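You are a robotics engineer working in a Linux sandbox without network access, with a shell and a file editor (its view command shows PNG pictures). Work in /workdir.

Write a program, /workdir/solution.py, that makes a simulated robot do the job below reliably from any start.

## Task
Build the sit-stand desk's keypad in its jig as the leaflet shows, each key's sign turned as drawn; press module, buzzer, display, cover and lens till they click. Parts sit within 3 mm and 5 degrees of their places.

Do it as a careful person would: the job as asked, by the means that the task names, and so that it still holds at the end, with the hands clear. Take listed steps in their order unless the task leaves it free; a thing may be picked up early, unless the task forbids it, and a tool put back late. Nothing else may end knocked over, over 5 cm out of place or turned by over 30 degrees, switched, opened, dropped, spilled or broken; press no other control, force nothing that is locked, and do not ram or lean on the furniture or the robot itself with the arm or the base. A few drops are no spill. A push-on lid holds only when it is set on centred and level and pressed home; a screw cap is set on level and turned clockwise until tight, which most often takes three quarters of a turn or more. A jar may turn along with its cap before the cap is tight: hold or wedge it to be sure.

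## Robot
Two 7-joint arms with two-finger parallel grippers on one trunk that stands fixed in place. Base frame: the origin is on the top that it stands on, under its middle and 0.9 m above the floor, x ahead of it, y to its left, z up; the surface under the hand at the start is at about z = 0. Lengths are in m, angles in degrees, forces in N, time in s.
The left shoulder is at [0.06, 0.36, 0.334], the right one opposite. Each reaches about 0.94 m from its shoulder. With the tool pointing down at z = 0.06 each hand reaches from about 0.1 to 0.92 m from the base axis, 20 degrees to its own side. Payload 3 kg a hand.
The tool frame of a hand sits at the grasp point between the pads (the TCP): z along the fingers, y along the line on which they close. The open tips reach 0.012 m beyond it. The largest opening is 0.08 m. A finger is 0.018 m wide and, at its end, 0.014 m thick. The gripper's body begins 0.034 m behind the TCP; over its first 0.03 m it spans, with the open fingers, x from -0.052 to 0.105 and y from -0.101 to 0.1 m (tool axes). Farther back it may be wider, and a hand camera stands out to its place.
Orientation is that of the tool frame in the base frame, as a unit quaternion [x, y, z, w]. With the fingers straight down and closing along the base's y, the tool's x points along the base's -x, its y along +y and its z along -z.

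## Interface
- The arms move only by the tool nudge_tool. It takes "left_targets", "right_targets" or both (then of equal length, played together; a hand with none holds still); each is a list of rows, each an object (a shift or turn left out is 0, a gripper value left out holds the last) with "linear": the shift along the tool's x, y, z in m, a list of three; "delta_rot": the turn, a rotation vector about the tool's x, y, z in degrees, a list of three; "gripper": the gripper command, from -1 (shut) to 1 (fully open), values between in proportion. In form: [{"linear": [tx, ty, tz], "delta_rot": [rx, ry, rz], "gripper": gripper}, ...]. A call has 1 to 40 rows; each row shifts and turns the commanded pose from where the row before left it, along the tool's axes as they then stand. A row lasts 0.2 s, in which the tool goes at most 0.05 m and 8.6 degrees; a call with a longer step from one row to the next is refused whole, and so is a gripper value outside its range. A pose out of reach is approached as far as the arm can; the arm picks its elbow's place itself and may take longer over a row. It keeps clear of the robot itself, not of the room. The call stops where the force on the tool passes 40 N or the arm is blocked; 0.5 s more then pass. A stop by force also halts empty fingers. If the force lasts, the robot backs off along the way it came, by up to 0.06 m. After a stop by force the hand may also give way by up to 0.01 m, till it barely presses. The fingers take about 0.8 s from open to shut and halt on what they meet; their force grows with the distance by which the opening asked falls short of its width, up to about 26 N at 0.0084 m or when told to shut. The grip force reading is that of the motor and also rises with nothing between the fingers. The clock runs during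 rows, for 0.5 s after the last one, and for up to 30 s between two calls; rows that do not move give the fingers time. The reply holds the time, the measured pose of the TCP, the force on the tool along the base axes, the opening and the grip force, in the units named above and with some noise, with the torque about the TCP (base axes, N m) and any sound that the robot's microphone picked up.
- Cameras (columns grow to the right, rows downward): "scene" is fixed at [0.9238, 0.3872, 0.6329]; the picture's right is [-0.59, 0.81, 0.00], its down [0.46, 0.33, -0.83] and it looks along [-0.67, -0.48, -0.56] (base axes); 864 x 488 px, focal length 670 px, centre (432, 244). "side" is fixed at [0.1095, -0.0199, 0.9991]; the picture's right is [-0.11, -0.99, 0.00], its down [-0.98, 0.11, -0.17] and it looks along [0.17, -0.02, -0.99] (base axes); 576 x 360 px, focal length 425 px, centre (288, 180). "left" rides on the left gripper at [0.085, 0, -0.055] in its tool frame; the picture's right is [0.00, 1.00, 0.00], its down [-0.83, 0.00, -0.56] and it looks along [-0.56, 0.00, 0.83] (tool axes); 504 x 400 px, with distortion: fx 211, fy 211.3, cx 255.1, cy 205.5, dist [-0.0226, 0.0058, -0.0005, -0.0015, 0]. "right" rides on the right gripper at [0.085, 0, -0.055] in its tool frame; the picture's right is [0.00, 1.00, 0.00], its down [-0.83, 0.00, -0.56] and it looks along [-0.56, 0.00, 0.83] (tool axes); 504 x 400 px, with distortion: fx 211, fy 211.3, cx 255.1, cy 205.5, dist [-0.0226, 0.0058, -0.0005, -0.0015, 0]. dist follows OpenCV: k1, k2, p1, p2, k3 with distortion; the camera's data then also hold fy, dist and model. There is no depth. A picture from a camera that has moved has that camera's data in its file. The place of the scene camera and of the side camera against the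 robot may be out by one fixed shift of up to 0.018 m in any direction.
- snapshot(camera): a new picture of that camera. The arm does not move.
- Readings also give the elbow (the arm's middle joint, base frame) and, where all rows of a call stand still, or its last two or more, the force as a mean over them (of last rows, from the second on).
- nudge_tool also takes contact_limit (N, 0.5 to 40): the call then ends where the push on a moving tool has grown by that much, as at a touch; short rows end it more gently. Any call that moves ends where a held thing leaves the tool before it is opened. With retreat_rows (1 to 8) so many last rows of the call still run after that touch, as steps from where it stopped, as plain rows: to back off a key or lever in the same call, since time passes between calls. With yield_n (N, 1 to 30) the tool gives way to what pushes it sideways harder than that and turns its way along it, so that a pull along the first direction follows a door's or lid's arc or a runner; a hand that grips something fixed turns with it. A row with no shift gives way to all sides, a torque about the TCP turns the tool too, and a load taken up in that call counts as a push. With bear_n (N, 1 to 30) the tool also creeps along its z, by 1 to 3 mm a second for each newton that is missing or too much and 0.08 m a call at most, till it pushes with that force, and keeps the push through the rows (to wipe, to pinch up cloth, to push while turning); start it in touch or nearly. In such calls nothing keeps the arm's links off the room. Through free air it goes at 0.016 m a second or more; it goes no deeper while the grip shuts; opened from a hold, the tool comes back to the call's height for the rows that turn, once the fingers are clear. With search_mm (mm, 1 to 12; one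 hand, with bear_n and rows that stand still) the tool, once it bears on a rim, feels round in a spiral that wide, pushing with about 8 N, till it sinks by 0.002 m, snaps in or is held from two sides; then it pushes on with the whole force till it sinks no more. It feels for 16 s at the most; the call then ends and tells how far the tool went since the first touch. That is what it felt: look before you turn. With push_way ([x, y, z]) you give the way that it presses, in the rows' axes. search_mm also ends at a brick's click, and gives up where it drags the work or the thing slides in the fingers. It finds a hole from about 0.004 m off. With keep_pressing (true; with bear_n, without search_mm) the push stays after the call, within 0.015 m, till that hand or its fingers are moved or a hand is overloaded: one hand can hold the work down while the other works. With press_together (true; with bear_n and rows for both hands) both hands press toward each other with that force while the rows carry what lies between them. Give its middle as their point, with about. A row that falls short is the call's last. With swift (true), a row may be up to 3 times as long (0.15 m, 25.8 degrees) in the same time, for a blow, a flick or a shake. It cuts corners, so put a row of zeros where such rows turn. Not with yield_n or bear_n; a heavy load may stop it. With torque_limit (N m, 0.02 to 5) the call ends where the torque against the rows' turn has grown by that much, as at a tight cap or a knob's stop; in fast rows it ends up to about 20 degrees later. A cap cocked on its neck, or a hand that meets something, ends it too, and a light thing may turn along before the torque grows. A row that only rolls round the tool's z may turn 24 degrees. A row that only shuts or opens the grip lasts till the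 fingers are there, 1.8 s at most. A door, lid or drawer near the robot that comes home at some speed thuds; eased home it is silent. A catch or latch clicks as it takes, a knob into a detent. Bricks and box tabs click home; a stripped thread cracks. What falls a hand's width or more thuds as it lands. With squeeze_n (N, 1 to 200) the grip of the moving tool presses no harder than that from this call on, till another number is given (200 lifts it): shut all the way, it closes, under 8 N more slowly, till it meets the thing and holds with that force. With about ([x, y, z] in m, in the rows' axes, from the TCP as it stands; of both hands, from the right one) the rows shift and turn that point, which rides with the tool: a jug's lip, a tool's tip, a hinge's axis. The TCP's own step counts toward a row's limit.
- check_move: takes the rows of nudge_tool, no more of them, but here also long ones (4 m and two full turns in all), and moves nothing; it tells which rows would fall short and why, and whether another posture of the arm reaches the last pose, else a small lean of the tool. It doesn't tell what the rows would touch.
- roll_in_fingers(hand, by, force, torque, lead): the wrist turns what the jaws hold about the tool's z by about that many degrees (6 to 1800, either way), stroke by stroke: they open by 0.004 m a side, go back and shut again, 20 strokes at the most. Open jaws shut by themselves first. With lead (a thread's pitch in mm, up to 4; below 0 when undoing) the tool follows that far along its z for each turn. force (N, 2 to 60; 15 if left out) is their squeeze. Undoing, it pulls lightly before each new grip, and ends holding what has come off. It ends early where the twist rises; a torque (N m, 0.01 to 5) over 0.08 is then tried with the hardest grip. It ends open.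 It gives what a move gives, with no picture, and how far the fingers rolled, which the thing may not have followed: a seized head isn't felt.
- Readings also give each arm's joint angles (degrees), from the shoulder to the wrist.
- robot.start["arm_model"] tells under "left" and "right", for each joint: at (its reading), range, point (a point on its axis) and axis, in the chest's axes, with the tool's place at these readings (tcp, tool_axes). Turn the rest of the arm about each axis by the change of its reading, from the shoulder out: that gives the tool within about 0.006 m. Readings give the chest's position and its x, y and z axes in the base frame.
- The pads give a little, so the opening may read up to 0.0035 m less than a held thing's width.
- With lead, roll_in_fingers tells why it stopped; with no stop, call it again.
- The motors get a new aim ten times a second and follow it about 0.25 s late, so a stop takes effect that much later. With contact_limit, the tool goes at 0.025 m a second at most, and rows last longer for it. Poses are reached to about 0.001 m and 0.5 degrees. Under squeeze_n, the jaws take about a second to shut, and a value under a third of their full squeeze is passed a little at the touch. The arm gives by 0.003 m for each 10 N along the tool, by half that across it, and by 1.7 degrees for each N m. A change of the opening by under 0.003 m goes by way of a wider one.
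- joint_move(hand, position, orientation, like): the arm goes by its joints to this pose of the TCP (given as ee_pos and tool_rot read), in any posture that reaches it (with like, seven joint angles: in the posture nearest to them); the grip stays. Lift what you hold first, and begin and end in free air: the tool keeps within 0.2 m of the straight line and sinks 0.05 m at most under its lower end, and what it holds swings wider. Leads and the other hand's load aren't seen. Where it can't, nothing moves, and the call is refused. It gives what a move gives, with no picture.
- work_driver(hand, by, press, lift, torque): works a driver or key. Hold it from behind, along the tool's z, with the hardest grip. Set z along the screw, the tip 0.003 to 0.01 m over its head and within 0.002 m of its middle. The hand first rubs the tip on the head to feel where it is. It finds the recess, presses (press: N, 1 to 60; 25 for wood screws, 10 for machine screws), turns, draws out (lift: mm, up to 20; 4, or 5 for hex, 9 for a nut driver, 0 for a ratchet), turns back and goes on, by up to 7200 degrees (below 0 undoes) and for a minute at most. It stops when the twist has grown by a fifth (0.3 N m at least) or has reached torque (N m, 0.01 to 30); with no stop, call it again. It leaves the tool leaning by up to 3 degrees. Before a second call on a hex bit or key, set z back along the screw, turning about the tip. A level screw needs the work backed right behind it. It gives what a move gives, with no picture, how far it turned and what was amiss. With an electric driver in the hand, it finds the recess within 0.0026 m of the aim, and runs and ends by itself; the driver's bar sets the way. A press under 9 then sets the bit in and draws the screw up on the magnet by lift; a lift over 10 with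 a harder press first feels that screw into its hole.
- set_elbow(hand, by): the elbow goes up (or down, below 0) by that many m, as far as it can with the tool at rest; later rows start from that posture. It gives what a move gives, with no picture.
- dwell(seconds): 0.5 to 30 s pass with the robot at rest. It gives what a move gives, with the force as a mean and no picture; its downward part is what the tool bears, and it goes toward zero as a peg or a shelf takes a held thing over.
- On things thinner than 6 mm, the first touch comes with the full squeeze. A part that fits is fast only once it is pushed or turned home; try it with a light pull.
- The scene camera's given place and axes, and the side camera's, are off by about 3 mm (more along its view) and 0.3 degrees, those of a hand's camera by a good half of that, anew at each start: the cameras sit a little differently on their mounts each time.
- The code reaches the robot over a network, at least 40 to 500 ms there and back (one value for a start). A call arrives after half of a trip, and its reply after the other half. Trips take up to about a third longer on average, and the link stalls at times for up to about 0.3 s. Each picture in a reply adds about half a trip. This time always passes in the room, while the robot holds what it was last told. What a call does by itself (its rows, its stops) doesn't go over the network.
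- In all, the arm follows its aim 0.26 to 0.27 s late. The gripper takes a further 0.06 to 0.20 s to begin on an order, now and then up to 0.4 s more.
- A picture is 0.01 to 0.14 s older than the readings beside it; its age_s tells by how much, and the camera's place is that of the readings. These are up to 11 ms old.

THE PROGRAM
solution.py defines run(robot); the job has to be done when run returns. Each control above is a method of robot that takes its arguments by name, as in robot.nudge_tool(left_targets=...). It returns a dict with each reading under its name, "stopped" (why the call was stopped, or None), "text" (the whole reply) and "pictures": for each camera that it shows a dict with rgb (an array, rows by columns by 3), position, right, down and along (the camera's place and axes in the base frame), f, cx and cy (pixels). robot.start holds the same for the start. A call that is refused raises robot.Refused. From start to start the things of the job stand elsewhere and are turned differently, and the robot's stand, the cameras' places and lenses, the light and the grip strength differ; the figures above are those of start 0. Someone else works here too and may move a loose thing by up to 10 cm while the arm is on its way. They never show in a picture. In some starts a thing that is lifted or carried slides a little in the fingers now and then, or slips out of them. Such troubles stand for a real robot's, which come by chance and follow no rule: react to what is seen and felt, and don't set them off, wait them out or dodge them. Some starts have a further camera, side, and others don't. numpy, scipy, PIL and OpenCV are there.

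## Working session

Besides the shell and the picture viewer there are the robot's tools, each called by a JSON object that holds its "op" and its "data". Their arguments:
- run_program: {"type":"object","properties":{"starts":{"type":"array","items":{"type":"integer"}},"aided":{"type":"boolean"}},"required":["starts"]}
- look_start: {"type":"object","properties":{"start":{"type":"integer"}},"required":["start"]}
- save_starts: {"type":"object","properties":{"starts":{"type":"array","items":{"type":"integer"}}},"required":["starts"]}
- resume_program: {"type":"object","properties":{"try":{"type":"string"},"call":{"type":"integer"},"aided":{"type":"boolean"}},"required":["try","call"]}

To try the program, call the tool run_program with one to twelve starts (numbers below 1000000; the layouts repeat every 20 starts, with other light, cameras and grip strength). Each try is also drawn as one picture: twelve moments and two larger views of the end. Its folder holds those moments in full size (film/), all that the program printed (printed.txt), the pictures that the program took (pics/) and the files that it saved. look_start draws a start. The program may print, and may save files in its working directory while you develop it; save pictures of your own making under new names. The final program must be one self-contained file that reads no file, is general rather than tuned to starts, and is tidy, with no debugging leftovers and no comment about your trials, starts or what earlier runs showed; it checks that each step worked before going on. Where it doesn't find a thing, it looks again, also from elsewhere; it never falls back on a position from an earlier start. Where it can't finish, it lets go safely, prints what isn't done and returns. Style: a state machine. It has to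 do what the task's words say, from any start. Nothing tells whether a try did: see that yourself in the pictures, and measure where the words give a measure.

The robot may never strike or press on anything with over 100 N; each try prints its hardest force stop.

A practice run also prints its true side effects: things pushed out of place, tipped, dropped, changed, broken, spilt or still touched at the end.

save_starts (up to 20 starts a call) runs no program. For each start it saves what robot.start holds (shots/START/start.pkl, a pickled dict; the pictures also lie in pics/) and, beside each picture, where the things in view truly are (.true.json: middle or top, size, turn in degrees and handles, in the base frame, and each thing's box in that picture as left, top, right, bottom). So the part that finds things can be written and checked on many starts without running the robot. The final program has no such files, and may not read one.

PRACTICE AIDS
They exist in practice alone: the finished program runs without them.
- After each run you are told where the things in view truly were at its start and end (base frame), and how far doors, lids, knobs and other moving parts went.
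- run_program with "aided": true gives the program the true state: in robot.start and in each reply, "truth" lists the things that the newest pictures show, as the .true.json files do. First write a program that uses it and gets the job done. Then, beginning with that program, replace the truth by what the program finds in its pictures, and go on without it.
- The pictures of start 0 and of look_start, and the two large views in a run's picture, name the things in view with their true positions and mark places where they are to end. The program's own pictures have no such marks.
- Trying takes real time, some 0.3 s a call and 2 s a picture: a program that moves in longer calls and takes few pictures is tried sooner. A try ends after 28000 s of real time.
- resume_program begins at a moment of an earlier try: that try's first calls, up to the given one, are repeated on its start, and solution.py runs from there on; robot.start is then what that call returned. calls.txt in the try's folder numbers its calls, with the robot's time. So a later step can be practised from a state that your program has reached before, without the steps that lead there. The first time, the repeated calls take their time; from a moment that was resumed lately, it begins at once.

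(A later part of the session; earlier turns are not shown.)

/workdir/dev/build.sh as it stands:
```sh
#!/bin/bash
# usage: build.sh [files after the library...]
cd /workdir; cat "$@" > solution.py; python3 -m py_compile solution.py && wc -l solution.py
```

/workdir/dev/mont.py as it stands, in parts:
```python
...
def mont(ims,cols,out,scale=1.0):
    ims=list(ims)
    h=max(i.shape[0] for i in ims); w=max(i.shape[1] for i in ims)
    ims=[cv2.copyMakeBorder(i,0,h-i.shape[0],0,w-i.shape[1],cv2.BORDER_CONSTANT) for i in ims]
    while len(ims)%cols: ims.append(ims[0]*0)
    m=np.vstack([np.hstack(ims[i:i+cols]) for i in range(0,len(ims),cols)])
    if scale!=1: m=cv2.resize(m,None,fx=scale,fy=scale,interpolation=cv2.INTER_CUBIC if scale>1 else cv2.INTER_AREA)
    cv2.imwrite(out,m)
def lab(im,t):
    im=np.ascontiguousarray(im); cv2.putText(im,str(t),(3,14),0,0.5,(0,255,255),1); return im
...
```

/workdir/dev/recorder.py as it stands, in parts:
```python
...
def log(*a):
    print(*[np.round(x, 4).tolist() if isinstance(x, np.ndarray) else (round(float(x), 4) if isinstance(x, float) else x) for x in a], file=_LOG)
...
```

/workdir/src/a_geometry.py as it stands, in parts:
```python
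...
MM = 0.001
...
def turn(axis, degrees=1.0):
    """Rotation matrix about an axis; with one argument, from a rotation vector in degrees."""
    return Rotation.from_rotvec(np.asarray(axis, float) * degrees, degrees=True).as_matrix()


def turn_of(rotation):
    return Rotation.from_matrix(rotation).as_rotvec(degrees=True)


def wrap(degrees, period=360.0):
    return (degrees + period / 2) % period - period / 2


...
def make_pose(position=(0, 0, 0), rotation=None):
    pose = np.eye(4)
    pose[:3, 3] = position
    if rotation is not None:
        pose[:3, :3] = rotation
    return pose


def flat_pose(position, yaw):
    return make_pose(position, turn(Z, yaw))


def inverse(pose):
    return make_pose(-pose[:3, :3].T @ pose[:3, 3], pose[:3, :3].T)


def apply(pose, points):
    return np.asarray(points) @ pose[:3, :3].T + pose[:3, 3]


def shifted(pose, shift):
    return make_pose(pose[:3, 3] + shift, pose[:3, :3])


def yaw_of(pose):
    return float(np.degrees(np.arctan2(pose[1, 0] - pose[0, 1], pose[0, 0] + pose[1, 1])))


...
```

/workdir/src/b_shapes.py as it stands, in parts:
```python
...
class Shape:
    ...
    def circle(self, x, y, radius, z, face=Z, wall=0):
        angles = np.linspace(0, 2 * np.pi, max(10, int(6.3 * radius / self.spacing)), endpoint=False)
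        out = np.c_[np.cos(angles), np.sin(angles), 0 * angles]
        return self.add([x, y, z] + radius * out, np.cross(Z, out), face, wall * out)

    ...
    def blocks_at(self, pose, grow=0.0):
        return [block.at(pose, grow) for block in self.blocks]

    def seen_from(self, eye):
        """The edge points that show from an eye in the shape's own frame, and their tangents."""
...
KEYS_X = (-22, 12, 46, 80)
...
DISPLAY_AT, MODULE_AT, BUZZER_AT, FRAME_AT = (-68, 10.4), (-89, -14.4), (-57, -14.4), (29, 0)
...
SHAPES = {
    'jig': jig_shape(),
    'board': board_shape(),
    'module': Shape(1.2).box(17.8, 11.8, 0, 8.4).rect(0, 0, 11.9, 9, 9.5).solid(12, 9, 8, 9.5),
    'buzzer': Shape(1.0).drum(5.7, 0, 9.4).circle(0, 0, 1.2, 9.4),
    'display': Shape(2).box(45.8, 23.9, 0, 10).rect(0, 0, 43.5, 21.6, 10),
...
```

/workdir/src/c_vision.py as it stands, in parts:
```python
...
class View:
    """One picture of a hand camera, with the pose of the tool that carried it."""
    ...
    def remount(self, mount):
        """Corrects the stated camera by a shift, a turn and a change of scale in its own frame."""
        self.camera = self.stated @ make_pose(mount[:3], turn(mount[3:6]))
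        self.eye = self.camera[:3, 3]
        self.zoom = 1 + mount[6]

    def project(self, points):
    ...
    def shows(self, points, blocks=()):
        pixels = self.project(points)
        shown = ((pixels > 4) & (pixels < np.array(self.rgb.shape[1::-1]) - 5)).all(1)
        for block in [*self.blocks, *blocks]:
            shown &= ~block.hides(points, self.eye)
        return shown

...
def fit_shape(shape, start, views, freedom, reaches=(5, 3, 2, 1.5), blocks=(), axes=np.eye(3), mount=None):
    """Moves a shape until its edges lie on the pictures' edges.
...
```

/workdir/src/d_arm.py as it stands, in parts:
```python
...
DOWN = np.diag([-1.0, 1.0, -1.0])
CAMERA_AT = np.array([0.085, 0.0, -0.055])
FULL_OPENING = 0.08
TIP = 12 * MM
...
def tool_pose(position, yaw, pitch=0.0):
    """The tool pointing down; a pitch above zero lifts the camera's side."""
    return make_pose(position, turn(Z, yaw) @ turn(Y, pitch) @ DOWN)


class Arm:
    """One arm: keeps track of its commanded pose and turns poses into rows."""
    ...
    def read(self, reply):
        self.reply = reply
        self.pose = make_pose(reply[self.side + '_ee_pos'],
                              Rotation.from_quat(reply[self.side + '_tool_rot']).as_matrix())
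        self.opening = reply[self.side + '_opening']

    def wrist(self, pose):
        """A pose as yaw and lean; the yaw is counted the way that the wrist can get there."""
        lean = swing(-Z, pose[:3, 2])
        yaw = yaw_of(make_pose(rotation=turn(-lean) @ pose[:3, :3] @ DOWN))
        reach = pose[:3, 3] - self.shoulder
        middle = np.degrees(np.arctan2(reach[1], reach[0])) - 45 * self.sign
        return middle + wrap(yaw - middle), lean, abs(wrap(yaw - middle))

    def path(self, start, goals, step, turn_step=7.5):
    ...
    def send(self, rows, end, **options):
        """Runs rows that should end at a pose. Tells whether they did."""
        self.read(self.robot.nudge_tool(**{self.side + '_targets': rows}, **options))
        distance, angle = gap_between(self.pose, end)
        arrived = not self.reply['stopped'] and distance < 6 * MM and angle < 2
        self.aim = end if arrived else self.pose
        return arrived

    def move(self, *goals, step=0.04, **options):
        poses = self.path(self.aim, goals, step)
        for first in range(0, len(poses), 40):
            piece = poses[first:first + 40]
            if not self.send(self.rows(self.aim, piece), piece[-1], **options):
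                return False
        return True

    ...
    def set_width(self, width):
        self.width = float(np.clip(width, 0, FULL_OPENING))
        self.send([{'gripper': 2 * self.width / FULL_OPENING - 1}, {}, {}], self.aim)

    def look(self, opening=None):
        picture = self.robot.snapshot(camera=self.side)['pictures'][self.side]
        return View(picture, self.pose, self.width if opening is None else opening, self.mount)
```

View /workdir/start0/pics/000_scene.png

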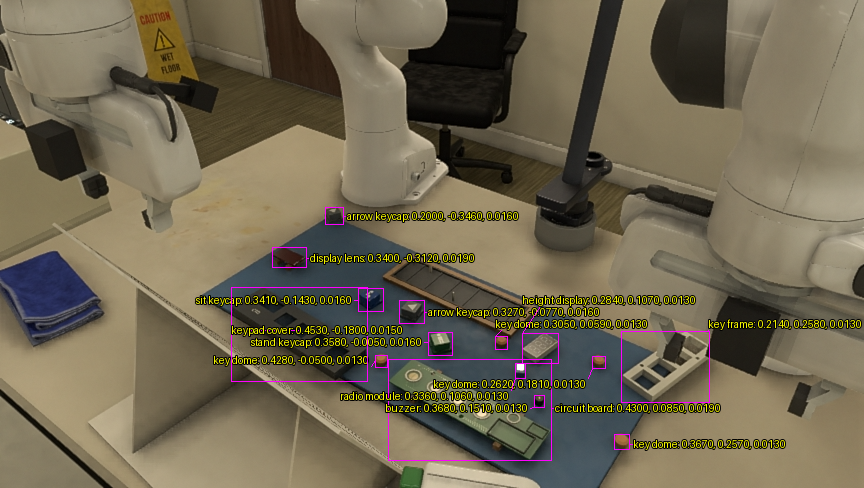

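```bash
cd /workdir && cat dev/geo.py dev/mont.py && ls v | head -80 && grep -n "" /tmp/all.txt | head -40 && cat runs/005_start0/log.txt | head -50; python3 -c "
import pickle
s=pickle.load(open('runs/003_start0/shots.pkl','rb'))
print([ (i,x['tag']) for i,x in enumerate(s)])
print(s[0].keys(), s[0]['read'].keys() if hasattr(s[0]['read'],'keys') else s[0]['read'])
print(s[0]['truth'][:2])
"
```

```text
import numpy as np, cv2, pickle
def axes(p): return np.array([p['right'],p['down'],p['along']],float)
def project(p,X):
    c=(np.asarray(X,float)-p['position'])@axes(p).T
    x=c[...,0]/c[...,2]; y=c[...,1]/c[...,2]
    if 'dist' in p:
        k1,k2,p1,p2,k3=p['dist']; r2=x*x+y*y; g=1+r2*(k1+r2*(k2+r2*k3))
        x,y=x*g+2*p1*x*y+p2*(r2+2*x*x), y*g+p1*(r2+2*y*y)+2*p2*x*y
    return np.stack([p['f']*x+p['cx'],p.get('fy',p['f'])*y+p['cy']],-1)
def crop(p,X,half=45,z=5,gain=1.6):
    u,v=project(p,X)
    M=np.array([[z,0,half*z-z*u],[0,z,half*z-z*v]],float)
    return cv2.convertScaleAbs(cv2.warpAffine(p['rgb'][:,:,::-1].copy(),M,(int(2*half*z),int(2*half*z)),flags=cv2.INTER_CUBIC),alpha=gain)
def ortho(p,c,yaw,hx,hy,res=0.0002,gain=1.6,grid=0.01):
    a=np.radians(yaw); ex=np.array([np.cos(a),np.sin(a),0]); ey=np.array([-np.sin(a),np.cos(a),0])
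    xs=np.arange(-hx,hx,res); ys=np.arange(hy,-hy,-res)
    X=np.asarray(c)+xs[None,:,None]*ex+ys[:,None,None]*ey
    uv=project(p,X).astype(np.float32)
    im=cv2.convertScaleAbs(cv2.remap(p['rgb'][:,:,::-1].copy(),uv[...,0],uv[...,1],cv2.INTER_CUBIC),alpha=gain)
    if grid:
        for i in range(-int(hx/grid),int(hx/grid)+1):
            for j in range(-int(hy/grid),int(hy/grid)+1):
                u=int(round((i*grid+hx)/res)); v=int(round((hy-j*grid)/res))
                cv2.drawMarker(im,(u,v),(0,0,255) if (i==0 or j==0) else (255,0,255),cv2.MARKER_CROSS,5,1)
    return im
import pickle,cv2,numpy as np,sys
def mont(ims,cols,out,scale=1.0):
    ims=list(ims)
    h=max(i.shape[0] for i in ims); w=max(i.shape[1] for i in ims)
    ims=[cv2.copyMakeBorder(i,0,h-i.shape[0],0,w-i.shape[1],cv2.BORDER_CONSTANT) for i in ims]
    while len(ims)%cols: ims.append(ims[0]*0)
    m=np.vstack([np.hstack(ims[i:i+cols]) for i in range(0,len(ims),cols)])
    if scale!=1: m=cv2.resize(m,None,fx=scale,fy=scale,interpolation=cv2.INTER_CUBIC if scale>1 else cv2.INTER_AREA)
    cv2.imwrite(out,m)
def lab(im,t):
    im=np.ascontiguousarray(im); cv2.putText(im,str(t),(3,14),0,0.5,(0,255,255),1); return im
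if __name__=='__main__':
    sh=pickle.load(open(sys.argv[1],'rb')); a,b,c=map(int,sys.argv[2:5])
    mont([lab(s['pic']['rgb'][:330,:,::-1].copy(),f"{i+a} {s['tag']}") for i,s in enumerate(sh[a:b])],c,'v/a.png',float(sys.argv[5]) if len(sys.argv)>5 else 1)
a.png
b.png
sc0.png
sc1.png
1:== 0 [0.4932, 0.352, 0.2826] [0.6569, -0.1336, 0.3369] [0.0, 1.0, 0.0, 0.0] [0.0, 1.0, 0.0, 0.0] [-0.0001, 0.0, 0.3339] [('scene', (488, 864), 670.4, [0.92, 0.39, 0.63]), ('side', (360, 576), 425.0, [0.11, -0.02, 1.0])] [0.06, 0.36, 0.0]
2:     arrow keycap [0.2, -0.346, 0.016] [0.026, 0.026, 0.016] -29.0 0 [0.008, 0.025]
3:     arrow keycap [0.327, -0.077, 0.016] [0.026, 0.026, 0.016] -171.0 0 [0.008, 0.025]
4:     buzzer [0.368, 0.151, 0.013] [0.012, 0.012, 0.01] -95.0 0 [0.008, 0.018]
5:     circuit board [0.43, 0.085, 0.019] [0.202, 0.05, 0.005] -90.0 0 [0.016, 0.021]
6:     display lens [0.34, -0.312, 0.019] [0.05, 0.027, 0.006] -90.0 0 [0.016, 0.022]
7:     height display [0.284, 0.107, 0.013] [0.046, 0.024, 0.01] -11.0 0 [0.008, 0.018]
8:     key dome [0.262, 0.181, 0.013] [0.016, 0.016, 0.01] 91.0 0 [0.008, 0.018]
9:     key dome [0.305, 0.059, 0.013] [0.016, 0.016, 0.01] -161.0 0 [0.008, 0.018]
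10:     key dome [0.367, 0.257, 0.013] [0.016, 0.016, 0.01] 53.0 0 [0.008, 0.018]
11:     key dome [0.428, -0.05, 0.013] [0.016, 0.016, 0.01] -112.0 0 [0.008, 0.018]
12:     key frame [0.214, 0.258, 0.013] [0.135, 0.046, 0.011] -15.0 0 [0.008, 0.019]
13:     keypad cover [0.453, -0.18, 0.015] [0.21, 0.058, 0.014] 87.0 0 [0.008, 0.022]
14:     radio module [0.336, 0.106, 0.013] [0.018, 0.012, 0.01] -151.0 0 [0.008, 0.018]
15:     sit keycap [0.341, -0.143, 0.016] [0.026, 0.026, 0.016] 82.0 0 [0.008, 0.025]
16:     spray bottle trigger [0.689, 0.221, 0.225] None None None None
17:     stand keycap [0.358, -0.005, 0.016] [0.026, 0.026, 0.016] 141.0 0 [0.008, 0.025]
18:== 1 [0.6187, 0.2843, 0.3483] [0.5561, -0.206, 0.3064] [0.0, 1.0, 0.0, 0.0] [0.0, 1.0, 0.0, 0.0] [0.0, -0.0, 0.334] [('scene', (488, 864), 545.0, [0.17, -0.63, 0.72]), ('side', (360, 576), 429.3, [0.17, 0.06, 1.04])] [0.06, 0.36, 0.0]
19:     arrow keycap [0.265, -0.31, 0.008] [0.026, 0.026, 0.016] -172.0 0 [0.0, 0.017]
20:     arrow keycap [0.353, -0.052, 0.016] [0.026, 0.026, 0.016] -42.0 0 [0.008, 0.025]
21:     buzzer [0.325, 0.045, 0.013] [0.012, 0.012, 0.01] 61.0 0 [0.008, 0.018]
22:     circuit board [0.43, 0.185, 0.019] [0.202, 0.05, 0.005] -90.0 0 [0.016, 0.021]
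23:     display lens [0.34, -0.212, 0.019] [0.05, 0.027, 0.006] -90.0 0 [0.016, 0.022]
24:     height display [0.29, -0.084, 0.013] [0.046, 0.024, 0.01] -5.0 0 [0.008, 0.018]
25:     key dome [0.239, 0.281, 0.013] [0.016, 0.016, 0.01] 90.0 0 [0.008, 0.018]
26:     key dome [0.337, 0.246, 0.013] [0.016, 0.016, 0.01] 18.0 0 [0.008, 0.018]
27:     key dome [0.374, 0.006, 0.013] [0.016, 0.016, 0.01] -109.0 0 [0.008, 0.018]
28:     key dome [0.389, 0.057, 0.013] [0.016, 0.016, 0.01] -119.0 0 [0.008, 0.018]
29:     key frame [0.245, 0.359, 0.013] [0.135, 0.046, 0.011] -174.0 0 [0.008, 0.019]
30:     keypad cover [0.43, -0.085, 0.015] [0.21, 0.058, 0.014] -90.0 0 [0.008, 0.022]
31:     radio module [0.339, 0.107, 0.013] [0.018, 0.012, 0.01] 54.0 0 [0.008, 0.018]
32:     sit keycap [0.428, 0.052, 0.016] [0.026, 0.026, 0.016] -103.0 0 [0.008, 0.025]
33:     spray bottle trigger [0.73, 0.375, 0.225] None None None None
34:     stand keycap [0.371, -0.112, 0.016] [0.026, 0.026, 0.016] 26.0 0 [0.008, 0.025]
35:== 2 [0.426, 0.5192, 0.3503] [0.4844, 0.0285, 0.2672] [0.0, 1.0, 0.0, 0.0] [0.0, 1.0, 0.0, 0.0] [0.0, 0.0, 0.334] [('scene', (488, 864), 636.7, [0.1, 0.88, 0.69]), ('side', (360, 576), 469.4, [0.02, 0.2, 1.07])] [0.06, 0.36, 0.0]
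36:     arrow keycap [0.203, -0.136, 0.016] [0.026, 0.026, 0.016] -179.0 0 [0.008, 0.025]
37:     arrow keycap [0.433, 0.092, 0.014] [0.026, 0.026, 0.016] -77.0 22 [0.0, 0.027]
38:     buzzer [0.292, 0.285, 0.013] [0.012, 0.012, 0.01] 61.0 0 [0.008, 0.018]
39:     circuit board [0.38, 0.235, 0.019] [0.202, 0.05, 0.005] -90.0 0 [0.016, 0.021]
40:     display lens [0.29, -0.162, 0.019] [0.05, 0.027, 0.006] -90.0 0 [0.016, 0.022]
right plain -1.5 0.7 -0.1 0.0 | 0.5 0.3 -0.5 0.0 | 0.4 -1.2 -0.7 0.0 | 0.1 1.2 0.3 0.0 | 0.6 0.4 0.4 0.0
      down 3: [0.3, 0.39, 0.0, -0.16, -0.32, 0.0]
right dither 0.8 1.5 -0.7 0.0 | 0.4 -0.1 -0.2 0.0 | -0.5 0.6 -1.2 0.0 | -0.4 -0.8 1.3 0.2 | -0.1 -0.1 -1.3 0.0
      down 3: [0.9, 0.73, -0.6, 0.08, -0.41, 0.16]
right lift -0.6 1.3 0.6 0.1 | 0.4 -1.1 -0.9 0.1 | 0.4 0.5 0.4 -0.4 | -0.8 -0.4 0.6 0.1 | 0.6 -0.6 -0.8 0.1
      down 3: [0.6, -0.16, -1.4, 0.08, -0.08, 0.08]
right dither2 -1.2 1.9 -0.8 0.1 | -0.1 -0.1 -1.2 0.1 | 0.1 -0.1 1.2 0.1 | 0.0 0.6 -0.7 -0.2 | 0.2 0.3 0.0 -0.2
      down 3: [0.2, -0.54, 0.5, -0.08, 0.08, -0.16]
right plain -1.6 -0.4 -2.2 -0.2 | 1.0 -0.1 0.7 0.2 | -0.5 0.6 0.3 0.1 | 1.1 0.3 0.5 0.1 | 0.4 -0.4 0.3 0.1
      down 3: [-0.7, -1.22, 0.4, -0.0, -0.16, 0.08]
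right dither 0.2 -0.8 0.0 0.0 | 0.9 -0.2 -0.7 0.1 | -0.5 0.1 0.0 0.1 | 0.6 -0.3 -0.1 0.1 | -0.8 0.2 0.3 -0.4
      down 3: [-0.9, 0.26, -0.5, 0.0, 0.0, -0.4]
right lift -0.9 -1.6 -0.1 0.2 | 0.7 0.7 -0.3 0.2 | 0.8 0.2 0.0 -0.4 | 0.4 -0.1 0.4 0.1 | -1.2 0.4 -0.1 0.1
      down 3: [-0.4, -0.56, -1.4, 0.08, -0.08, 0.08]
right dither2 0.5 0.9 -1.9 0.2 | 1.4 -0.4 -0.9 0.2 | -0.3 -0.6 0.4 0.2 | -0.2 1.0 0.2 -0.3 | -0.3 -0.1 -0.8 0.1
      down 3: [-0.4, -0.12, -0.4, 0.08, -0.08, 0.08]
left plain -1.5 -0.1 -0.4 -0.0 | 0.8 -0.2 -0.3 0.2 | 0.3 0.5 -0.4 -0.0 | 0.1 0.8 0.5 -0.0 | 0.1 -0.7 0.5 0.2
      down 3: [0.0, -0.88, 0.5, -0.16, 0.32, -0.0]
left dither -1.1 -1.2 1.0 0.2 | 0.1 0.5 0.7 0.2 | -0.2 -0.8 0.0 0.2 | 0.2 0.8 -0.8 -0.4 | 0.2 0.1 -0.2 0.1
      down 3: [0.6, -0.61, 0.2, -0.08, 0.08, 0.08]
left lift 0.6 0.5 0.5 0.1 | -0.6 0.3 -0.2 0.1 | 0.8 -0.5 0.4 -0.2 | -0.8 -0.8 0.3 -0.2 | 0.5 0.7 -0.1 0.2
      down 3: [0.5, 0.66, -1.1, -0.08, 0.08, 0.16]
left dither2 0.3 -0.0 0.2 0.1 | 0.3 -0.1 0.3 0.1 | -0.5 0.1 -0.2 0.1 | 1.1 -0.8 0.3 -0.2 | -0.4 0.6 -0.7 -0.2
      down 3: [-0.5, 0.56, -0.3, 0.08, -0.08, -0.16]
left plain -0.8 -1.1 1.9 -0.2 | 0.2 0.0 -0.5 0.3 | 0.6 0.3 -0.5 -0.2 | 0.0 -0.4 0.6 -0.2 | 0.5 0.2 -0.9 -0.2
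      down 3: [0.8, 0.72, -1.2, 0.08, -0.08, -0.16]
left dither 1.6 -0.5 0.6 -0.2 | 0.2 -0.8 0.6 -0.2 | 0.6 -0.1 -0.2 -0.2 | -0.1 0.0 -0.1 0.3 | -1.0 0.2 -0.2 -0.2
      down 3: [-0.2, 1.13, 0.0, 0.08, -0.08, -0.16]
left lift 0.9 -0.1 1.4 -0.0 | -0.5 0.9 -1.6 -0.1 | -0.2 -0.9 0.0 -0.1 | -0.6 -0.1 0.1 -0.0 | 0.9 0.5 -0.1 0.1
      down 3: [1.0, 0.16, 1.0, -0.08, -0.08, 0.08]
left dither2 0.4 -1.0 1.6 0.2 | 0.7 -0.4 0.5 0.2 | -0.3 -0.6 -0.2 0.2 | 0.3 0.2 0.5 -0.3 | -0.7 -0.0 -0.5 0.1
      down 3: [-0.7, -0.1, -0.7, -0.08, -0.08, 0.08]
every row is in reach
True
clock: 256.4
left_ee_pos: [0.3307, 0.5177, 0.2996]
left_tool_rot: [0.002, 1.0, 0.0, 0.0]
left_force: [0.3, 0.2, -0.9]
left_mean force: [0.01, 0.16, -0.06]
left_moment: [0.0, 0.0, 0.0]
left_opening: 0.0802
left_finger_force: 0.0
left_joint angles: [24.2, -63.0, -49.2, 157.9, -43.4, 78.3, 7.1]
left_elbow: [-0.1488, 0.5228, 0.5274]
right_ee_pos: [0.3288, -0.5197, 0.1984]
right_tool_rot: [-0.001, 1.0, 0.0, -0.002]
right_force: [0.0, -0.5, -0.8]
right_mean force: [0.18, -0.09, 0.31]
right_moment: [0.02, -0.01, 0.02]
right_opening: 0.0
[(0, 'survey'), (1, 'survey'), (2, 'survey'), (3, 'survey'), (4, 'jig'), (5, 'jig'), (6, 'jig'), (7, 'jig'), (8, 'jig'), (9, 'jig'), (10, 'jig'), (11, 'board'), (12, 'board'), (13, 'board'), (14, 'board'), (15, 'board'), (16, 'board'), (17, 'board'), (18, 'small'), (19, 'small'), (20, 'small'), (21, 'disp'), (22, 'disp'), (23, 'disp'), (24, 'keys'), (25, 'keys'), (26, 'keys'), (27, 'stand'), (28, 'stand'), (29, 'stand'), (30, 'lens'), (31, 'lens'), (32, 'lens'), (33, 'frame'), (34, 'frame'), (35, 'frame'), (36, 'cover'), (37, 'cover'), (38, 'cover'), (39, 'cover'), (40, 'cover'), (41, 'cover')]
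dict_keys(['tag', 'cam', 'pic', 'truth', 'read']) dict_keys(['stopped', 'text', 'clock', 'left_ee_pos', 'left_tool_rot', 'left_force', 'left_mean force', 'left_moment', 'left_opening', 'left_finger_force', 'left_joint angles', 'left_elbow', 'right_ee_pos', 'right_tool_rot', 'right_force', 'right_mean force', 'right_moment', 'right_opening', 'right_finger_force', 'right_joint angles', 'right_elbow', "right joints allow a turn about the tool's z of", 'chest position', 'chest axes'])
[{'name': 'circuit board', 'centre': [0.43, 0.085, 0.019], 'size': [0.202, 0.05, 0.005], 'yaw': -90.0, 'tilt': 0, 'foot_top_z': [0.016, 0.021]}, {'name': 'key dome', 'centre': [0.428, -0.05, 0.013], 'size': [0.016, 0.016, 0.01], 'yaw': -112.0, 'tilt': 0, 'foot_top_z': [0.008, 0.018]}]
```

```bash
cd /workdir && cat > dev/lib.py <<'EOF'
# offline access to the program's library
import glob as _g, pickle, sys, time
_OFFLINE=True
for _f in sorted(_g.glob('/workdir/src/[a-z]_*.py')):
    pass
_src=''.join(open(f).read() for f in sorted(_g.glob('/workdir/src/[a-z]_*.py')))
open('/tmp/libsrc.py','w').write(_src)
exec(compile(_src,'/tmp/libsrc.py','exec'))
sys.path.insert(0,'/workdir/dev')
from mont import mont, lab
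NAMES={'circuit board':'board','radio module':'module','buzzer':'buzzer','height display':'display','key dome':'dome','key frame':'frame','arrow keycap':'arrow','sit keycap':'sit','stand keycap':'stand','keypad cover':'cover','display lens':'lens'}
def pp(P): return ' '.join('%.2f'%v for v in np.r_[P[:3,3]*1e3,turn_of(P[:3,:3]@turn(Z,-yaw_of(P)))[:2],yaw_of(P)])
def tool_of(r,side): return make_pose(r[side+'_ee_pos'],Rotation.from_quat(r[side+'_tool_rot']).as_matrix())
def draw(view,items,centre=None,half=45,z=5,gain=1.6,blocks=()):
    """items: list of (shape,pose). zoomed crop with the model's edge points"""
    c=view.project(np.array([items[0][1][:3,3] if centre is None else centre]))[0]
    hx,hy=(half,half) if np.isscalar(half) else half
    M=np.array([[z,0,hx*z-z*c[0]],[0,z,hy*z-z*c[1]]],float)
    im=cv2.convertScaleAbs(cv2.warpAffine(view.rgb[:,:,::-1].copy(),M,(int(2*hx*z),int(2*hy*z)),flags=cv2.INTER_CUBIC),alpha=gain)
    for shape,pose in items:
        if shape is None: continue
        p,t=shape.seen_from(apply(inverse(pose),view.eye)); p=apply(pose,p)
        if not len(p): continue
        sh=view.shows(p,blocks)
        for (u,v),s in zip(view.project(p),sh):
            cv2.circle(im,(int(round((z*u+M[0,2]))),int(round(z*v+M[1,2]))),1,(0,0,255) if s else (255,0,0),-1)
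    return im
EOF
cat > dev/t1.py <<'EOF'
exec(open('/workdir/dev/lib.py').read())
S=pickle.load(open('runs/003_start0/shots.pkl','rb'))
mount=np.zeros(7)
V=[View(s['pic'],tool_of(s['read'],'right'),s['read']['right_opening'],mount) for s in S]
t=time.time()
jig=flat_pose([0.25,-0.05,0.016],-90)
f=fit_shape(SHAPES['jig'],jig,V[4:11],(5,5,2,0.2,0.2,2),reaches=(8,6,4,3,2,1.5),mount=mount)
print(pp(f.pose),f.score,f.count,mount,time.time()-t)
for v in V: v.remount(mount)
truth={}
for s in S:
    for o in s['truth']:
        if o['name'] in NAMES: truth[(NAMES[o['name']],round(o['centre'][0],2),round(o['centre'][1],2))]=o
ims=[]
rng=np.random.default_rng(0)
for (k,_,_),o in truth.items():
    P=flat_pose([*o['centre'][:2],o['foot_top_z'][0]+0.0008],o['yaw'])
    vs=[v for v in V[4:] if v.shows(P[None,:3,3])[0] and np.linalg.norm(v.eye-P[:3,3])<0.2]
    vs=sorted(vs,key=lambda v:np.linalg.norm(v.eye-P[:3,3]))[:3]
    if not vs: continue
    for trial in range(3):
        P0=flat_pose(P[:3,3]+rng.normal(0,0.001,3)*[1,1,0.3],o['yaw']+rng.normal(0,3))
        t=time.time()
        f=fit_shape(SHAPES[k],P0,vs,(3,3,1,1,1,6))
        print(k,len(vs),pp(P),'|',pp(f.pose),'%.2f %d %.2fs'%(f.score,f.count,time.time()-t))
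    ims.append(lab(draw(vs[0],[(SHAPES[k],f.pose)],half=45,z=4),k))
mont(ims,4,'v/a.png')
EOF
python3 dev/t1.py
```

```text
249.85 -50.04 16.02 0.00 0.14 -90.01 0.8919507320226666 1002 [ 0.00185967 -0.00059729 -0.00089979  0.06406672  0.02884326 -0.14023614
  0.001248  ] 0.09744501113891602
board 3 430.00 85.00 16.80 0.00 0.00 -90.00 | 429.81 84.87 17.09 0.12 0.19 -89.96 0.85 753 0.03s
board 3 430.00 85.00 16.80 0.00 0.00 -90.00 | 429.80 84.87 17.08 0.12 0.19 -89.94 0.85 753 0.03s
board 3 430.00 85.00 16.80 0.00 0.00 -90.00 | 429.81 84.87 17.08 0.11 0.20 -89.95 0.85 754 0.03s
dome 3 428.00 -50.00 8.80 0.00 0.00 -112.00 | 427.80 -50.07 9.53 0.76 -0.44 -114.23 0.68 276 0.02s
dome 3 428.00 -50.00 8.80 0.00 0.00 -112.00 | 427.79 -50.08 9.57 0.71 -0.27 -108.86 0.69 278 0.02s
dome 3 428.00 -50.00 8.80 0.00 0.00 -112.00 | 427.80 -50.09 9.56 0.69 -0.35 -110.95 0.68 277 0.02s
dome 1 367.00 257.00 8.80 0.00 0.00 53.00 | 367.76 256.78 9.20 -0.06 -0.53 50.24 0.91 103 0.01s
dome 1 367.00 257.00 8.80 0.00 0.00 53.00 | 367.57 256.80 9.30 0.02 -0.52 52.38 0.91 104 0.01s
dome 1 367.00 257.00 8.80 0.00 0.00 53.00 | 367.34 256.78 9.41 -0.05 -0.49 54.07 0.90 104 0.01s
dome 3 262.00 181.00 8.80 0.00 0.00 91.00 | 261.80 180.96 9.48 1.37 -0.02 95.44 0.64 283 0.02s
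dome 3 262.00 181.00 8.80 0.00 0.00 91.00 | 261.80 180.96 9.48 1.32 -0.02 93.34 0.64 285 0.02s
dome 3 262.00 181.00 8.80 0.00 0.00 91.00 | 261.80 180.96 9.47 1.35 -0.01 96.87 0.64 283 0.02s
dome 3 305.00 59.00 8.80 0.00 0.00 -161.00 | 306.15 60.13 8.83 -0.25 -0.07 -164.62 0.21 258 0.02s
dome 3 305.00 59.00 8.80 0.00 0.00 -161.00 | 304.79 58.83 9.42 -0.55 0.22 -159.81 0.64 252 0.02s
dome 3 305.00 59.00 8.80 0.00 0.00 -161.00 | 304.77 58.83 9.41 -0.58 0.34 -162.98 0.64 249 0.02s
frame 3 214.00 258.00 8.80 0.00 0.00 -15.00 | 213.71 257.83 9.23 0.03 0.01 -15.46 0.87 776 0.03s
frame 3 214.00 258.00 8.80 0.00 0.00 -15.00 | 213.71 257.83 9.23 0.04 0.01 -15.46 0.87 776 0.03s
frame 3 214.00 258.00 8.80 0.00 0.00 -15.00 | 213.71 257.83 9.23 0.03 0.01 -15.46 0.87 776 0.03s
arrow 3 327.00 -77.00 8.80 0.00 0.00 -171.00 | 326.94 -77.09 9.59 0.56 -0.47 -170.92 0.68 411 0.02s
arrow 3 327.00 -77.00 8.80 0.00 0.00 -171.00 | 326.93 -77.04 9.58 0.71 -0.43 -170.87 0.68 403 0.02s
arrow 3 327.00 -77.00 8.80 0.00 0.00 -171.00 | 326.94 -77.08 9.58 0.58 -0.46 -170.90 0.68 408 0.02s
sit 3 341.00 -143.00 8.80 0.00 0.00 82.00 | 340.80 -143.25 9.58 -0.03 0.07 82.22 0.60 491 0.02s
sit 3 341.00 -143.00 8.80 0.00 0.00 82.00 | 340.86 -142.82 8.84 -0.04 0.49 82.60 0.36 491 0.02s
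sit 3 341.00 -143.00 8.80 0.00 0.00 82.00 | 340.80 -143.26 9.58 -0.06 0.06 82.21 0.60 491 0.02s
stand 3 358.00 -5.00 8.80 0.00 0.00 141.00 | 357.87 -4.97 9.40 0.14 -0.16 141.34 0.69 361 0.02s
stand 3 358.00 -5.00 8.80 0.00 0.00 141.00 | 357.87 -4.98 9.41 0.12 -0.15 141.33 0.69 361 0.02s
stand 3 358.00 -5.00 8.80 0.00 0.00 141.00 | 357.86 -4.99 9.42 0.12 -0.10 141.37 0.69 361 0.02s
module 3 336.00 106.00 8.80 0.00 0.00 -151.00 | 335.79 105.93 9.22 0.41 -0.09 -151.08 0.73 322 0.02s
module 3 336.00 106.00 8.80 0.00 0.00 -151.00 | 335.79 105.93 9.22 0.42 -0.07 -151.08 0.73 322 0.02s
module 3 336.00 106.00 8.80 0.00 0.00 -151.00 | 335.80 105.93 9.23 0.40 -0.12 -150.98 0.72 322 0.02s
buzzer 3 368.00 151.00 8.80 0.00 0.00 -95.00 | 367.76 150.90 9.36 -0.30 0.12 -99.27 0.74 204 0.02s
buzzer 3 368.00 151.00 8.80 0.00 0.00 -95.00 | 367.77 150.91 9.32 -0.23 0.11 -94.22 0.74 205 0.01s
buzzer 3 368.00 151.00 8.80 0.00 0.00 -95.00 | 367.77 150.91 9.32 -0.25 0.11 -94.18 0.74 205 0.01s
display 3 284.00 107.00 8.80 0.00 0.00 -11.00 | 283.72 106.89 9.28 0.27 0.05 -10.61 0.89 448 0.02s
display 3 284.00 107.00 8.80 0.00 0.00 -11.00 | 283.73 106.88 9.26 0.21 -0.01 -10.58 0.88 448 0.02s
display 3 284.00 107.00 8.80 0.00 0.00 -11.00 | 283.72 106.89 9.28 0.28 0.04 -10.62 0.89 448 0.02s
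cover 3 453.00 -180.00 8.80 0.00 0.00 87.00 | 452.75 -180.12 9.09 0.05 0.03 87.12 0.86 771 0.03s
cover 3 453.00 -180.00 8.80 0.00 0.00 87.00 | 452.75 -180.11 9.09 0.05 0.03 87.12 0.86 771 0.03s
cover 3 453.00 -180.00 8.80 0.00 0.00 87.00 | 452.75 -180.11 9.09 0.05 0.03 87.12 0.86 770 0.03s
lens 3 340.00 -312.00 16.80 0.00 0.00 -90.00 | 339.97 -312.26 16.35 0.40 1.11 -91.24 0.44 214 0.01s
lens 3 340.00 -312.00 16.80 0.00 0.00 -90.00 | 339.79 -311.98 16.36 0.55 0.28 -89.85 0.56 221 0.01s
lens 3 340.00 -312.00 16.80 0.00 0.00 -90.00 | 340.15 -312.11 16.07 0.32 1.52 -91.06 0.45 221 0.01s
```

```bash
cd /workdir && cat > dev/common.py <<'EOF'

NAMES={'circuit board':'board','radio module':'module','buzzer':'buzzer','height display':'display','key dome':'dome','key frame':'frame','arrow keycap':'arrow','sit keycap':'sit','stand keycap':'stand','keypad cover':'cover','display lens':'lens'}
def pp(P): return ' '.join('%.2f'%v for v in np.r_[P[:3,3]*1e3,turn_of(P[:3,:3]@turn(Z,-yaw_of(P)))[:2],yaw_of(P)])
def err(arm,goal): return np.r_[np.round((arm.pose[:3,3]-goal[:3,3])*1e3,2),np.round(turn_of(arm.pose[:3,:3]@goal[:3,:3].T),2)]
EOF
cat > dev/e2.py <<'EOF'

def best_fit(shape,P,views,freedom,blocks=(),n=4,reaches=(5,3,2,1.5)):
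    rng=np.random.default_rng(1)
    fits=[fit_shape(shape,P,views,freedom,reaches,blocks)]
    for i in range(n):
        d=rng.normal(0,0.4,3)*np.array(freedom[:3])*MM
        fits.append(fit_shape(shape,shifted(P,d),views,freedom,reaches,blocks))
    return max(fits,key=lambda f:f.score)
def settle(a,goal,tol=0.35*MM,n=5,gain=0.6):
    for it in range(n):
        e=goal[:3,3]-a.pose[:3,3]; r=turn_of(goal[:3,:3]@a.pose[:3,:3].T)
        if np.linalg.norm(e[:2])<tol and abs(e[2])<0.7*MM: break
        a.move(make_pose(a.aim[:3,3]+gain*e,turn(gain*r)@a.aim[:3,:3]))
    log('   settle',it,err(a,goal))
def cam_over(target,yaw,pitch,dist):
    T=tool_pose([0,0,0],yaw,pitch); along=T[:3,:3]@np.array([-0.56,0,0.83])
    return shifted(T,target-along*dist-T[:3,:3]@CAMERA_AT)
def travel(a,goal,z=0.12):
    z=max(z,goal[2,3])
    up=shifted(a.aim,[0,0,max(0,z-a.aim[2,3])])
    assert a.move(up,shifted(goal,[0,0,z-goal[2,3]]),goal),'travel'
def park(a):
    travel(a,tool_pose([0.33,0.52*a.sign,0.3],0),0.3)
def calibrate(a,jig):
    vs=[]
    for yaw,pitch,d,off in ((0,20,0.16,0),(-90,20,0.15,0.03),(-90,0,0.13,-0.03),(0,0,0.13,0),(90,0,0.13,0.03),(90,25,0.15,0)):
        yaw=yaw*-a.sign if False else yaw
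        g=cam_over(apply(jig,[off,0,0]),yaw,pitch,d)
        travel(a,g,0.07); vs.append(a.look())
    f=fit_shape(SHAPES['jig'],jig,vs,(5,5,2,0.2,0.2,2),reaches=(8,6,4,3,2,1.5),mount=a.mount)
    log('jig',a.side,pp(f.pose),f.score,a.mount*[1e3,1e3,1e3,1,1,1,1e2])
    return f.pose
# kind: (width, grasp yaw in part frame, tip height over the part's bottom)
GRASP={'board':(50,0,-1.0),'module':(12,0,3.8),'buzzer':(12,0,3.8),'display':(46,90,4),'dome':(16,0,3),'frame':(46,0,3.5),'arrow':(21.6,0,8),'sit':(21.6,0,8),'stand':(21.6,0,8),'cover':(58,0,5),'lens':(27,0,3.7)}
def pick(a,kind,P,flip):
    w,gy,tz=GRASP[kind]
    yaw=yaw_of(P)+gy+flip
    G=tool_pose(P[:3,3]+[0,0,tz*MM+TIP],yaw)
    travel(a,cam_over(P[:3,3],yaw,25,0.14)); v1=a.look()
    a.set_width((w+14)*MM)
    a.move(shifted(G,[0,0,0.035])); v2=a.look()
    f=best_fit(SHAPES[kind],P,[v1,v2],(3,3,1,0.3,0.3,4)); P=f.pose
    log(kind,'fit',pp(P),f.score)
    yaw=yaw if kind in('dome','buzzer') else yaw_of(P)+gy+flip
    G=tool_pose(P[:3,3]+[0,0,tz*MM+TIP],yaw)
    a.move(shifted(G,[0,0,0.01]),G,step=0.01); settle(a,G)
    before=a.pose
    a.set_width(0); log('  opening',a.opening*1e3,a.reply[a.side+'_force'],err(a,before)); a.width=w*MM
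    H=inverse(a.pose)@P
    v=a.look(); f=best_fit(SHAPES[kind],a.pose@H,[v],(0.7,1,0.3,1,1,2),n=2); log('  inhand pred',pp(inverse(DOWN4)@inverse(H)),'|',pp(a.pose@H),'fit',pp(f.pose),f.score)
    H[1,3]=(inverse(a.pose)@f.pose)[1,3]
    a.move(shifted(a.aim,[0,0,0.01]),step=0.005); a.move(shifted(a.aim,[0,0,0.06]))
    v=a.look(); f=best_fit(SHAPES[kind],a.pose@H,[v],(0.7,1,0.3,1,1,2),n=2); log('  lifted',pp(a.pose@H),'fit',pp(f.pose),f.score,'opening',a.opening*1e3)
    return H
DOWN4=make_pose(rotation=DOWN)
def bear(a,n,rows=8,**kw):
    r=a.robot.nudge_tool(**{a.side+'_targets':[{}]*rows},bear_n=n,**kw); a.read(r); a.aim=a.pose
def run(robot):
    L,R=Arm(robot,'left'),Arm(robot,'right')
    truth=[o for o in robot.start['truth'] if o['name'] in NAMES]
    parts=[(NAMES[o['name']],flat_pose([*o['centre'][:2],o['foot_top_z'][0]+0.001],o['yaw'])) for o in truth]
    for a in (L,R):
        p=a.pose[:3,3]; a.move(tool_pose([p[0],p[1],0.35],0),tool_pose([0.38,p[1],0.35],0),tool_pose([0.33,0.52*a.sign,0.3],0))
    b=[P for k,P in parts if k=='board'][0]
    jig=calibrate(R,flat_pose([b[0,3]-0.18,b[1,3]-0.135,0.016],-90))
    a=R
    board=shifted(jig,[0,0,-1.6*MM])
    steps=[('board',(0,0),0,0,0),('module',MODULE_AT,1.6,0,1),('buzzer',BUZZER_AT,1.6,0,1),('display',DISPLAY_AT,1.6,0,1),('dome',(KEYS_X[0],0),1.6,0,0),('dome',(KEYS_X[1],0),1.6,0,0),('frame',FRAME_AT,1.6,0,0),('arrow',(KEYS_X[0],0),5,0,0),('sit',(KEYS_X[2],0),5,0,0),('cover',(0,0),2,0,1),('lens',DISPLAY_AT,12,0,1)]
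    placed=[]
    for kind,at,z,yaw,click in steps:
        i=max((i for i,(k,P) in enumerate(parts) if k==kind),key=lambda i:-abs(parts[i][1][1,3])); P=parts.pop(i)[1]
        if kind in('dome','buzzer'): P=flat_pose(P[:3,3],-90)
        if kind in('module','frame','lens') and abs(wrap(yaw_of(P)+90))>90: P=P@flat_pose([0,0,0],180)
        w,gy,tz=GRASP[kind]
        flip=min((0,180),key=lambda f:max(a.wrist(tool_pose(P[:3,3],yaw_of(P)+gy+f))[2],a.wrist(tool_pose(board[:3,3],-90+gy+f))[2]))
        H=pick(a,kind,P,flip)
        rel=flat_pose(np.array([*at,z])*MM,yaw)
        T=board@rel@inverse(H)
        travel(a,shifted(T,[0,0,0.03])); v=a.look()
        held=SHAPES[kind].blocks_at(a.pose@H,1*MM)
        f=best_fit(SHAPES[kind],a.pose@H,[v],(0.7,1,0.3,1,1,2),n=2); log('  hover inhand',pp(a.pose@H),'fit',pp(f.pose),f.score)
        for k2,P2 in placed[1:]: held+=SHAPES[k2].blocks_at(P2,1*MM)
        ref=fit_shape(SHAPES['jig'],jig,[v],(2,2,0.5,0.2,0.2,0.5),blocks=held); log('  hover jig',pp(ref.pose),ref.score,ref.count)
        if kind in('module','buzzer','display','dome','frame'):
            ref=fit_shape(SHAPES['board'],board,[v],(2,2,0.5,0.2,0.2,0.5),blocks=held); log('  hover board',pp(ref.pose),ref.score,ref.count)
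            T=ref.pose@rel@inverse(H)
        T=tool_pose(T[:3,3],yaw_of(T@DOWN4))
        top={'board':15,'frame':14,'arrow':10,'sit':10,'cover':14}.get(kind,5)*MM
        a.move(shifted(T,[0,0,top])); settle(a,shifted(T,[0,0,top])); a.look()
        a.move(shifted(a.aim,[0,0,-top-0.004]),step=0.002,contact_limit=3); log('  contact',err(a,T),a.reply[a.side+'_force']); a.look()
        bear(a,6); log('  bear6',err(a,T),a.reply[a.side+'_force'])
        if err(a,T)[2]>1.2 and kind in('module','buzzer','display','dome'):
            bear(a,10,search_mm=3); log('  search',err(a,T),a.reply[a.side+'_force'])
        if click:
            bear(a,20); log('  bear20',err(a,T),a.reply[a.side+'_force'])
        v=a.look()
        a.send([{'gripper':2*(w+6)*MM/FULL_OPENING-1},{},{}],a.aim); a.width=(w+6)*MM
        a.move(shifted(a.aim,[0,0,0.04])); v2=a.look()
        a.move(cam_over((board@rel)[:3,3],yaw_of(T@DOWN4),25,0.14)); v3=a.look()
        f=best_fit(SHAPES[kind],board@rel,[v2,v3],(1.5,1.5,3,1,1,2),n=8); log('  RESULT',kind,pp(inverse(board)@f.pose),f.score)
        placed.append((kind,f.pose))
        if kind=='board': board=f.pose
    travel(a,cam_over(jig[:3,3],0,25,0.16)); a.look()
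    park(a)
EOF
dev/build.sh src/[a-d]_*.py dev/common.py dev/e2.py dev/recorder.py
```

```text
648 solution.py
```

{"op": "run_program", "data": {"starts": [0], "aided": true}}

```text
start 0: the program ran to its end; ended at 21 s after 5 calls; force stops 0; side effects: none; picture: runs/006_start0/film.png
truly, at the start (base frame, m): circuit board middle [0.43, 0.085, 0.019], turned -90.0 degrees; key dome middle [0.428, -0.05, 0.013], turned -112.0 degrees; key dome middle [0.367, 0.257, 0.013], turned 53.0 degrees; key dome middle [0.262, 0.181, 0.013], turned 91.0 degrees; key dome middle [0.305, 0.059, 0.013], turned -161.0 degrees; key frame middle [0.214, 0.258, 0.013], turned -15.0 degrees; arrow keycap middle [0.327, -0.077, 0.016], turned -171.0 degrees; arrow keycap middle [0.2, -0.346, 0.016], turned -29.0 degrees; sit keycap middle [0.341, -0.143, 0.016], turned 82.0 degrees; stand keycap middle [0.358, -0.005, 0.016], turned 141.0 degrees; radio module middle [0.336, 0.106, 0.013], turned -151.0 degrees; buzzer middle [0.368, 0.151, 0.013], turned -95.0 degrees; height display middle [0.284, 0.107, 0.013], turned -11.0 degrees; keypad cover middle [0.453, -0.18, 0.015], turned 87.0 degrees; display lens middle [0.34, -0.312, 0.019], turned -90.0 degrees; spray bottle trigger middle [0.689, 0.221, 0.225], turned to -0.0 degrees (shut 0.0, open 20.0)
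truly, at the end (base frame, m): circuit board middle [0.43, 0.085, 0.019], turned -90.0 degrees; key dome middle [0.428, -0.05, 0.013], turned -112.0 degrees; key dome middle [0.367, 0.257, 0.013], turned 53.0 degrees; key dome middle [0.262, 0.181, 0.013], turned 91.0 degrees; key dome middle [0.305, 0.059, 0.013], turned -161.0 degrees; key frame middle [0.214, 0.258, 0.013], turned -15.0 degrees; arrow keycap middle [0.327, -0.077, 0.016], turned -171.0 degrees; arrow keycap middle [0.2, -0.346, 0.016], turned -29.0 degrees; sit keycap middle [0.341, -0.143, 0.016], turned 82.0 degrees; stand keycap middle [0.358, -0.005, 0.016], turned 141.0 degrees; radio module middle [0.336, 0.106, 0.013], turned -151.0 degrees; buzzer middle [0.368, 0.151, 0.013], turned -95.0 degrees; height display middle [0.284, 0.107, 0.013], turned -11.0 degrees; keypad cover middle [0.453, -0.18, 0.015], turned 87.0 degrees; display lens middle [0.34, -0.312, 0.019], turned -90.0 degrees; keypad shell middle [0.25, -0.05, 0.017], turned -90.0 degrees
truly, parts that move: spray bottle trigger turns from 0 (shut) to 20 (open) degrees: -0 at the start, -0 to -0 on the way, -0 at the end
Traceback (most recent call last):
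  File "solution.py", line 645, in run
    _run(rec)
    ~~~~^^^^^
  File "solution.py", line 578, in run
    jig=calibrate(R,flat_pose([b[0,3]-0.18,b[1,3]-0.135,0.016],-90))
  File "solution.py", line 542, in calibrate
    travel(a,g,0.07); vs.append(a.look())
    ~~~~~~^^^^^^^^^^
  File "solution.py", line 534, in travel
    assert a.move(up,shifted(goal,[0,0,z-goal[2,3]]),goal),'travel'
           ~~~~~~^^^^^^^^^^^^^^^^^^^^^^^^^^^^^^^^^^^^^^^^^
AssertionError: travel
```

```bash
cd /workdir && cat runs/006_start0/log.txt runs/006_start0/calls.txt | cut -c1-400; cat > dev/calls.py <<'EOF'
import pickle
def load(d):
    f=open(d+'/calls.pkl','rb'); out=[('start',{},pickle.load(f))]
    while True:
        try: out.append(pickle.load(f))
        except EOFError: break
    return out
EOF
python3 -c "
import sys; sys.path.insert(0,'dev')
from calls import load
c=load('runs/006_start0'); print(c[-1][2]['text']); print(c[-2][2]['text']); print(len(c[-1][1]['right_targets']))"
```

```text
   [5 nudge_tool t=20.4] right hand out of reach, approached as far as the arm can: row 37 (row 37: joint 4, 7 at its end (1 is at the shoulder); short by 0.003 m and 7.0 degrees)
Traceback (most recent call last):
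  File "solution.py", line 645, in run
    _run(rec)
    ~~~~^^^^^
  File "solution.py", line 578, in run
    jig=calibrate(R,flat_pose([b[0,3]-0.18,b[1,3]-0.135,0.016],-90))
  File "solution.py", line 542, in calibrate
    travel(a,g,0.07); vs.append(a.look())
    ~~~~~~^^^^^^^^^^
  File "solution.py", line 534, in travel
    assert a.move(up,shifted(goal,[0,0,z-goal[2,3]]),goal),'travel'
           ~~~~~~^^^^^^^^^^^^^^^^^^^^^^^^^^^^^^^^^^^^^^^^^
AssertionError: travel

real s 18 cpu s 0 calls 5
1 2.7 s nudge_tool
2 7.2 s nudge_tool
3 11.0 s nudge_tool
4 11.3 s snapshot
5 20.4 s nudge_tool
clock: 20.4
left_ee_pos: [0.3298, 0.5191, 0.2998]
left_tool_rot: [0.0, 1.0, 0.0, 0.0]
left_force: [0.5, -1.3, -0.1]
left_moment: [0.0, -0.01, 0.03]
left_opening: 0.0802
left_finger_force: 0.0
left_joint angles: [-13.5, -43.5, -16.8, 161.1, -13.0, 61.8, -19.6]
left_elbow: [-0.1034, 0.3451, 0.6151]
right_ee_pos: [0.2532, -0.0962, 0.0821]
right_tool_rot: [0.872, 0.466, 0.049, -0.144]
right_force: [-0.5, -0.3, -0.3]
right_moment: [0.0, -0.01, 0.02]
right_opening: 0.0799
right_finger_force: 0.1
right_joint angles: [-33.5, 16.5, 81.6, 173.5, 19.7, -7.2, -209.9]
right_elbow: [0.1936, -0.3496, 0.6356]
right hand out of reach, approached as far as the arm can: row 37 (row 37: joint 4, 7 at its end (1 is at the shoulder); short by 0.003 m and 7.0 degrees)
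right joints allow a turn about the tool's z of: [360.0, 0.0]
chest position: [-0.0001, 0.0, 0.3339]
chest axes: [[1.0, 0.0, 0.0], [0.0, 1.0, 0.0], [0.0, 0.0, 1.0]]
taken
40
```

```bash
cd /workdir && python3 - <<'EOF'
s=open('dev/e2.py').read()
s=s.replace("((0,20,0.16,0),(-90,20,0.15,0.03),(-90,0,0.13,-0.03),(0,0,0.13,0),(90,0,0.13,0.03),(90,25,0.15,0))","((0,25,0.16,0),(0,0,0.13,0),(90,25,0.15,0.03),(90,0,0.13,-0.03),(180,0,0.13,0),(180,25,0.15,0))").replace("yaw=yaw*-a.sign if False else yaw","yaw=yaw*-a.sign")
open('dev/e2.py','w').write(s)
EOF
dev/build.sh src/[a-d]_*.py dev/common.py dev/e2.py dev/recorder.py
```

```text
648 solution.py
```

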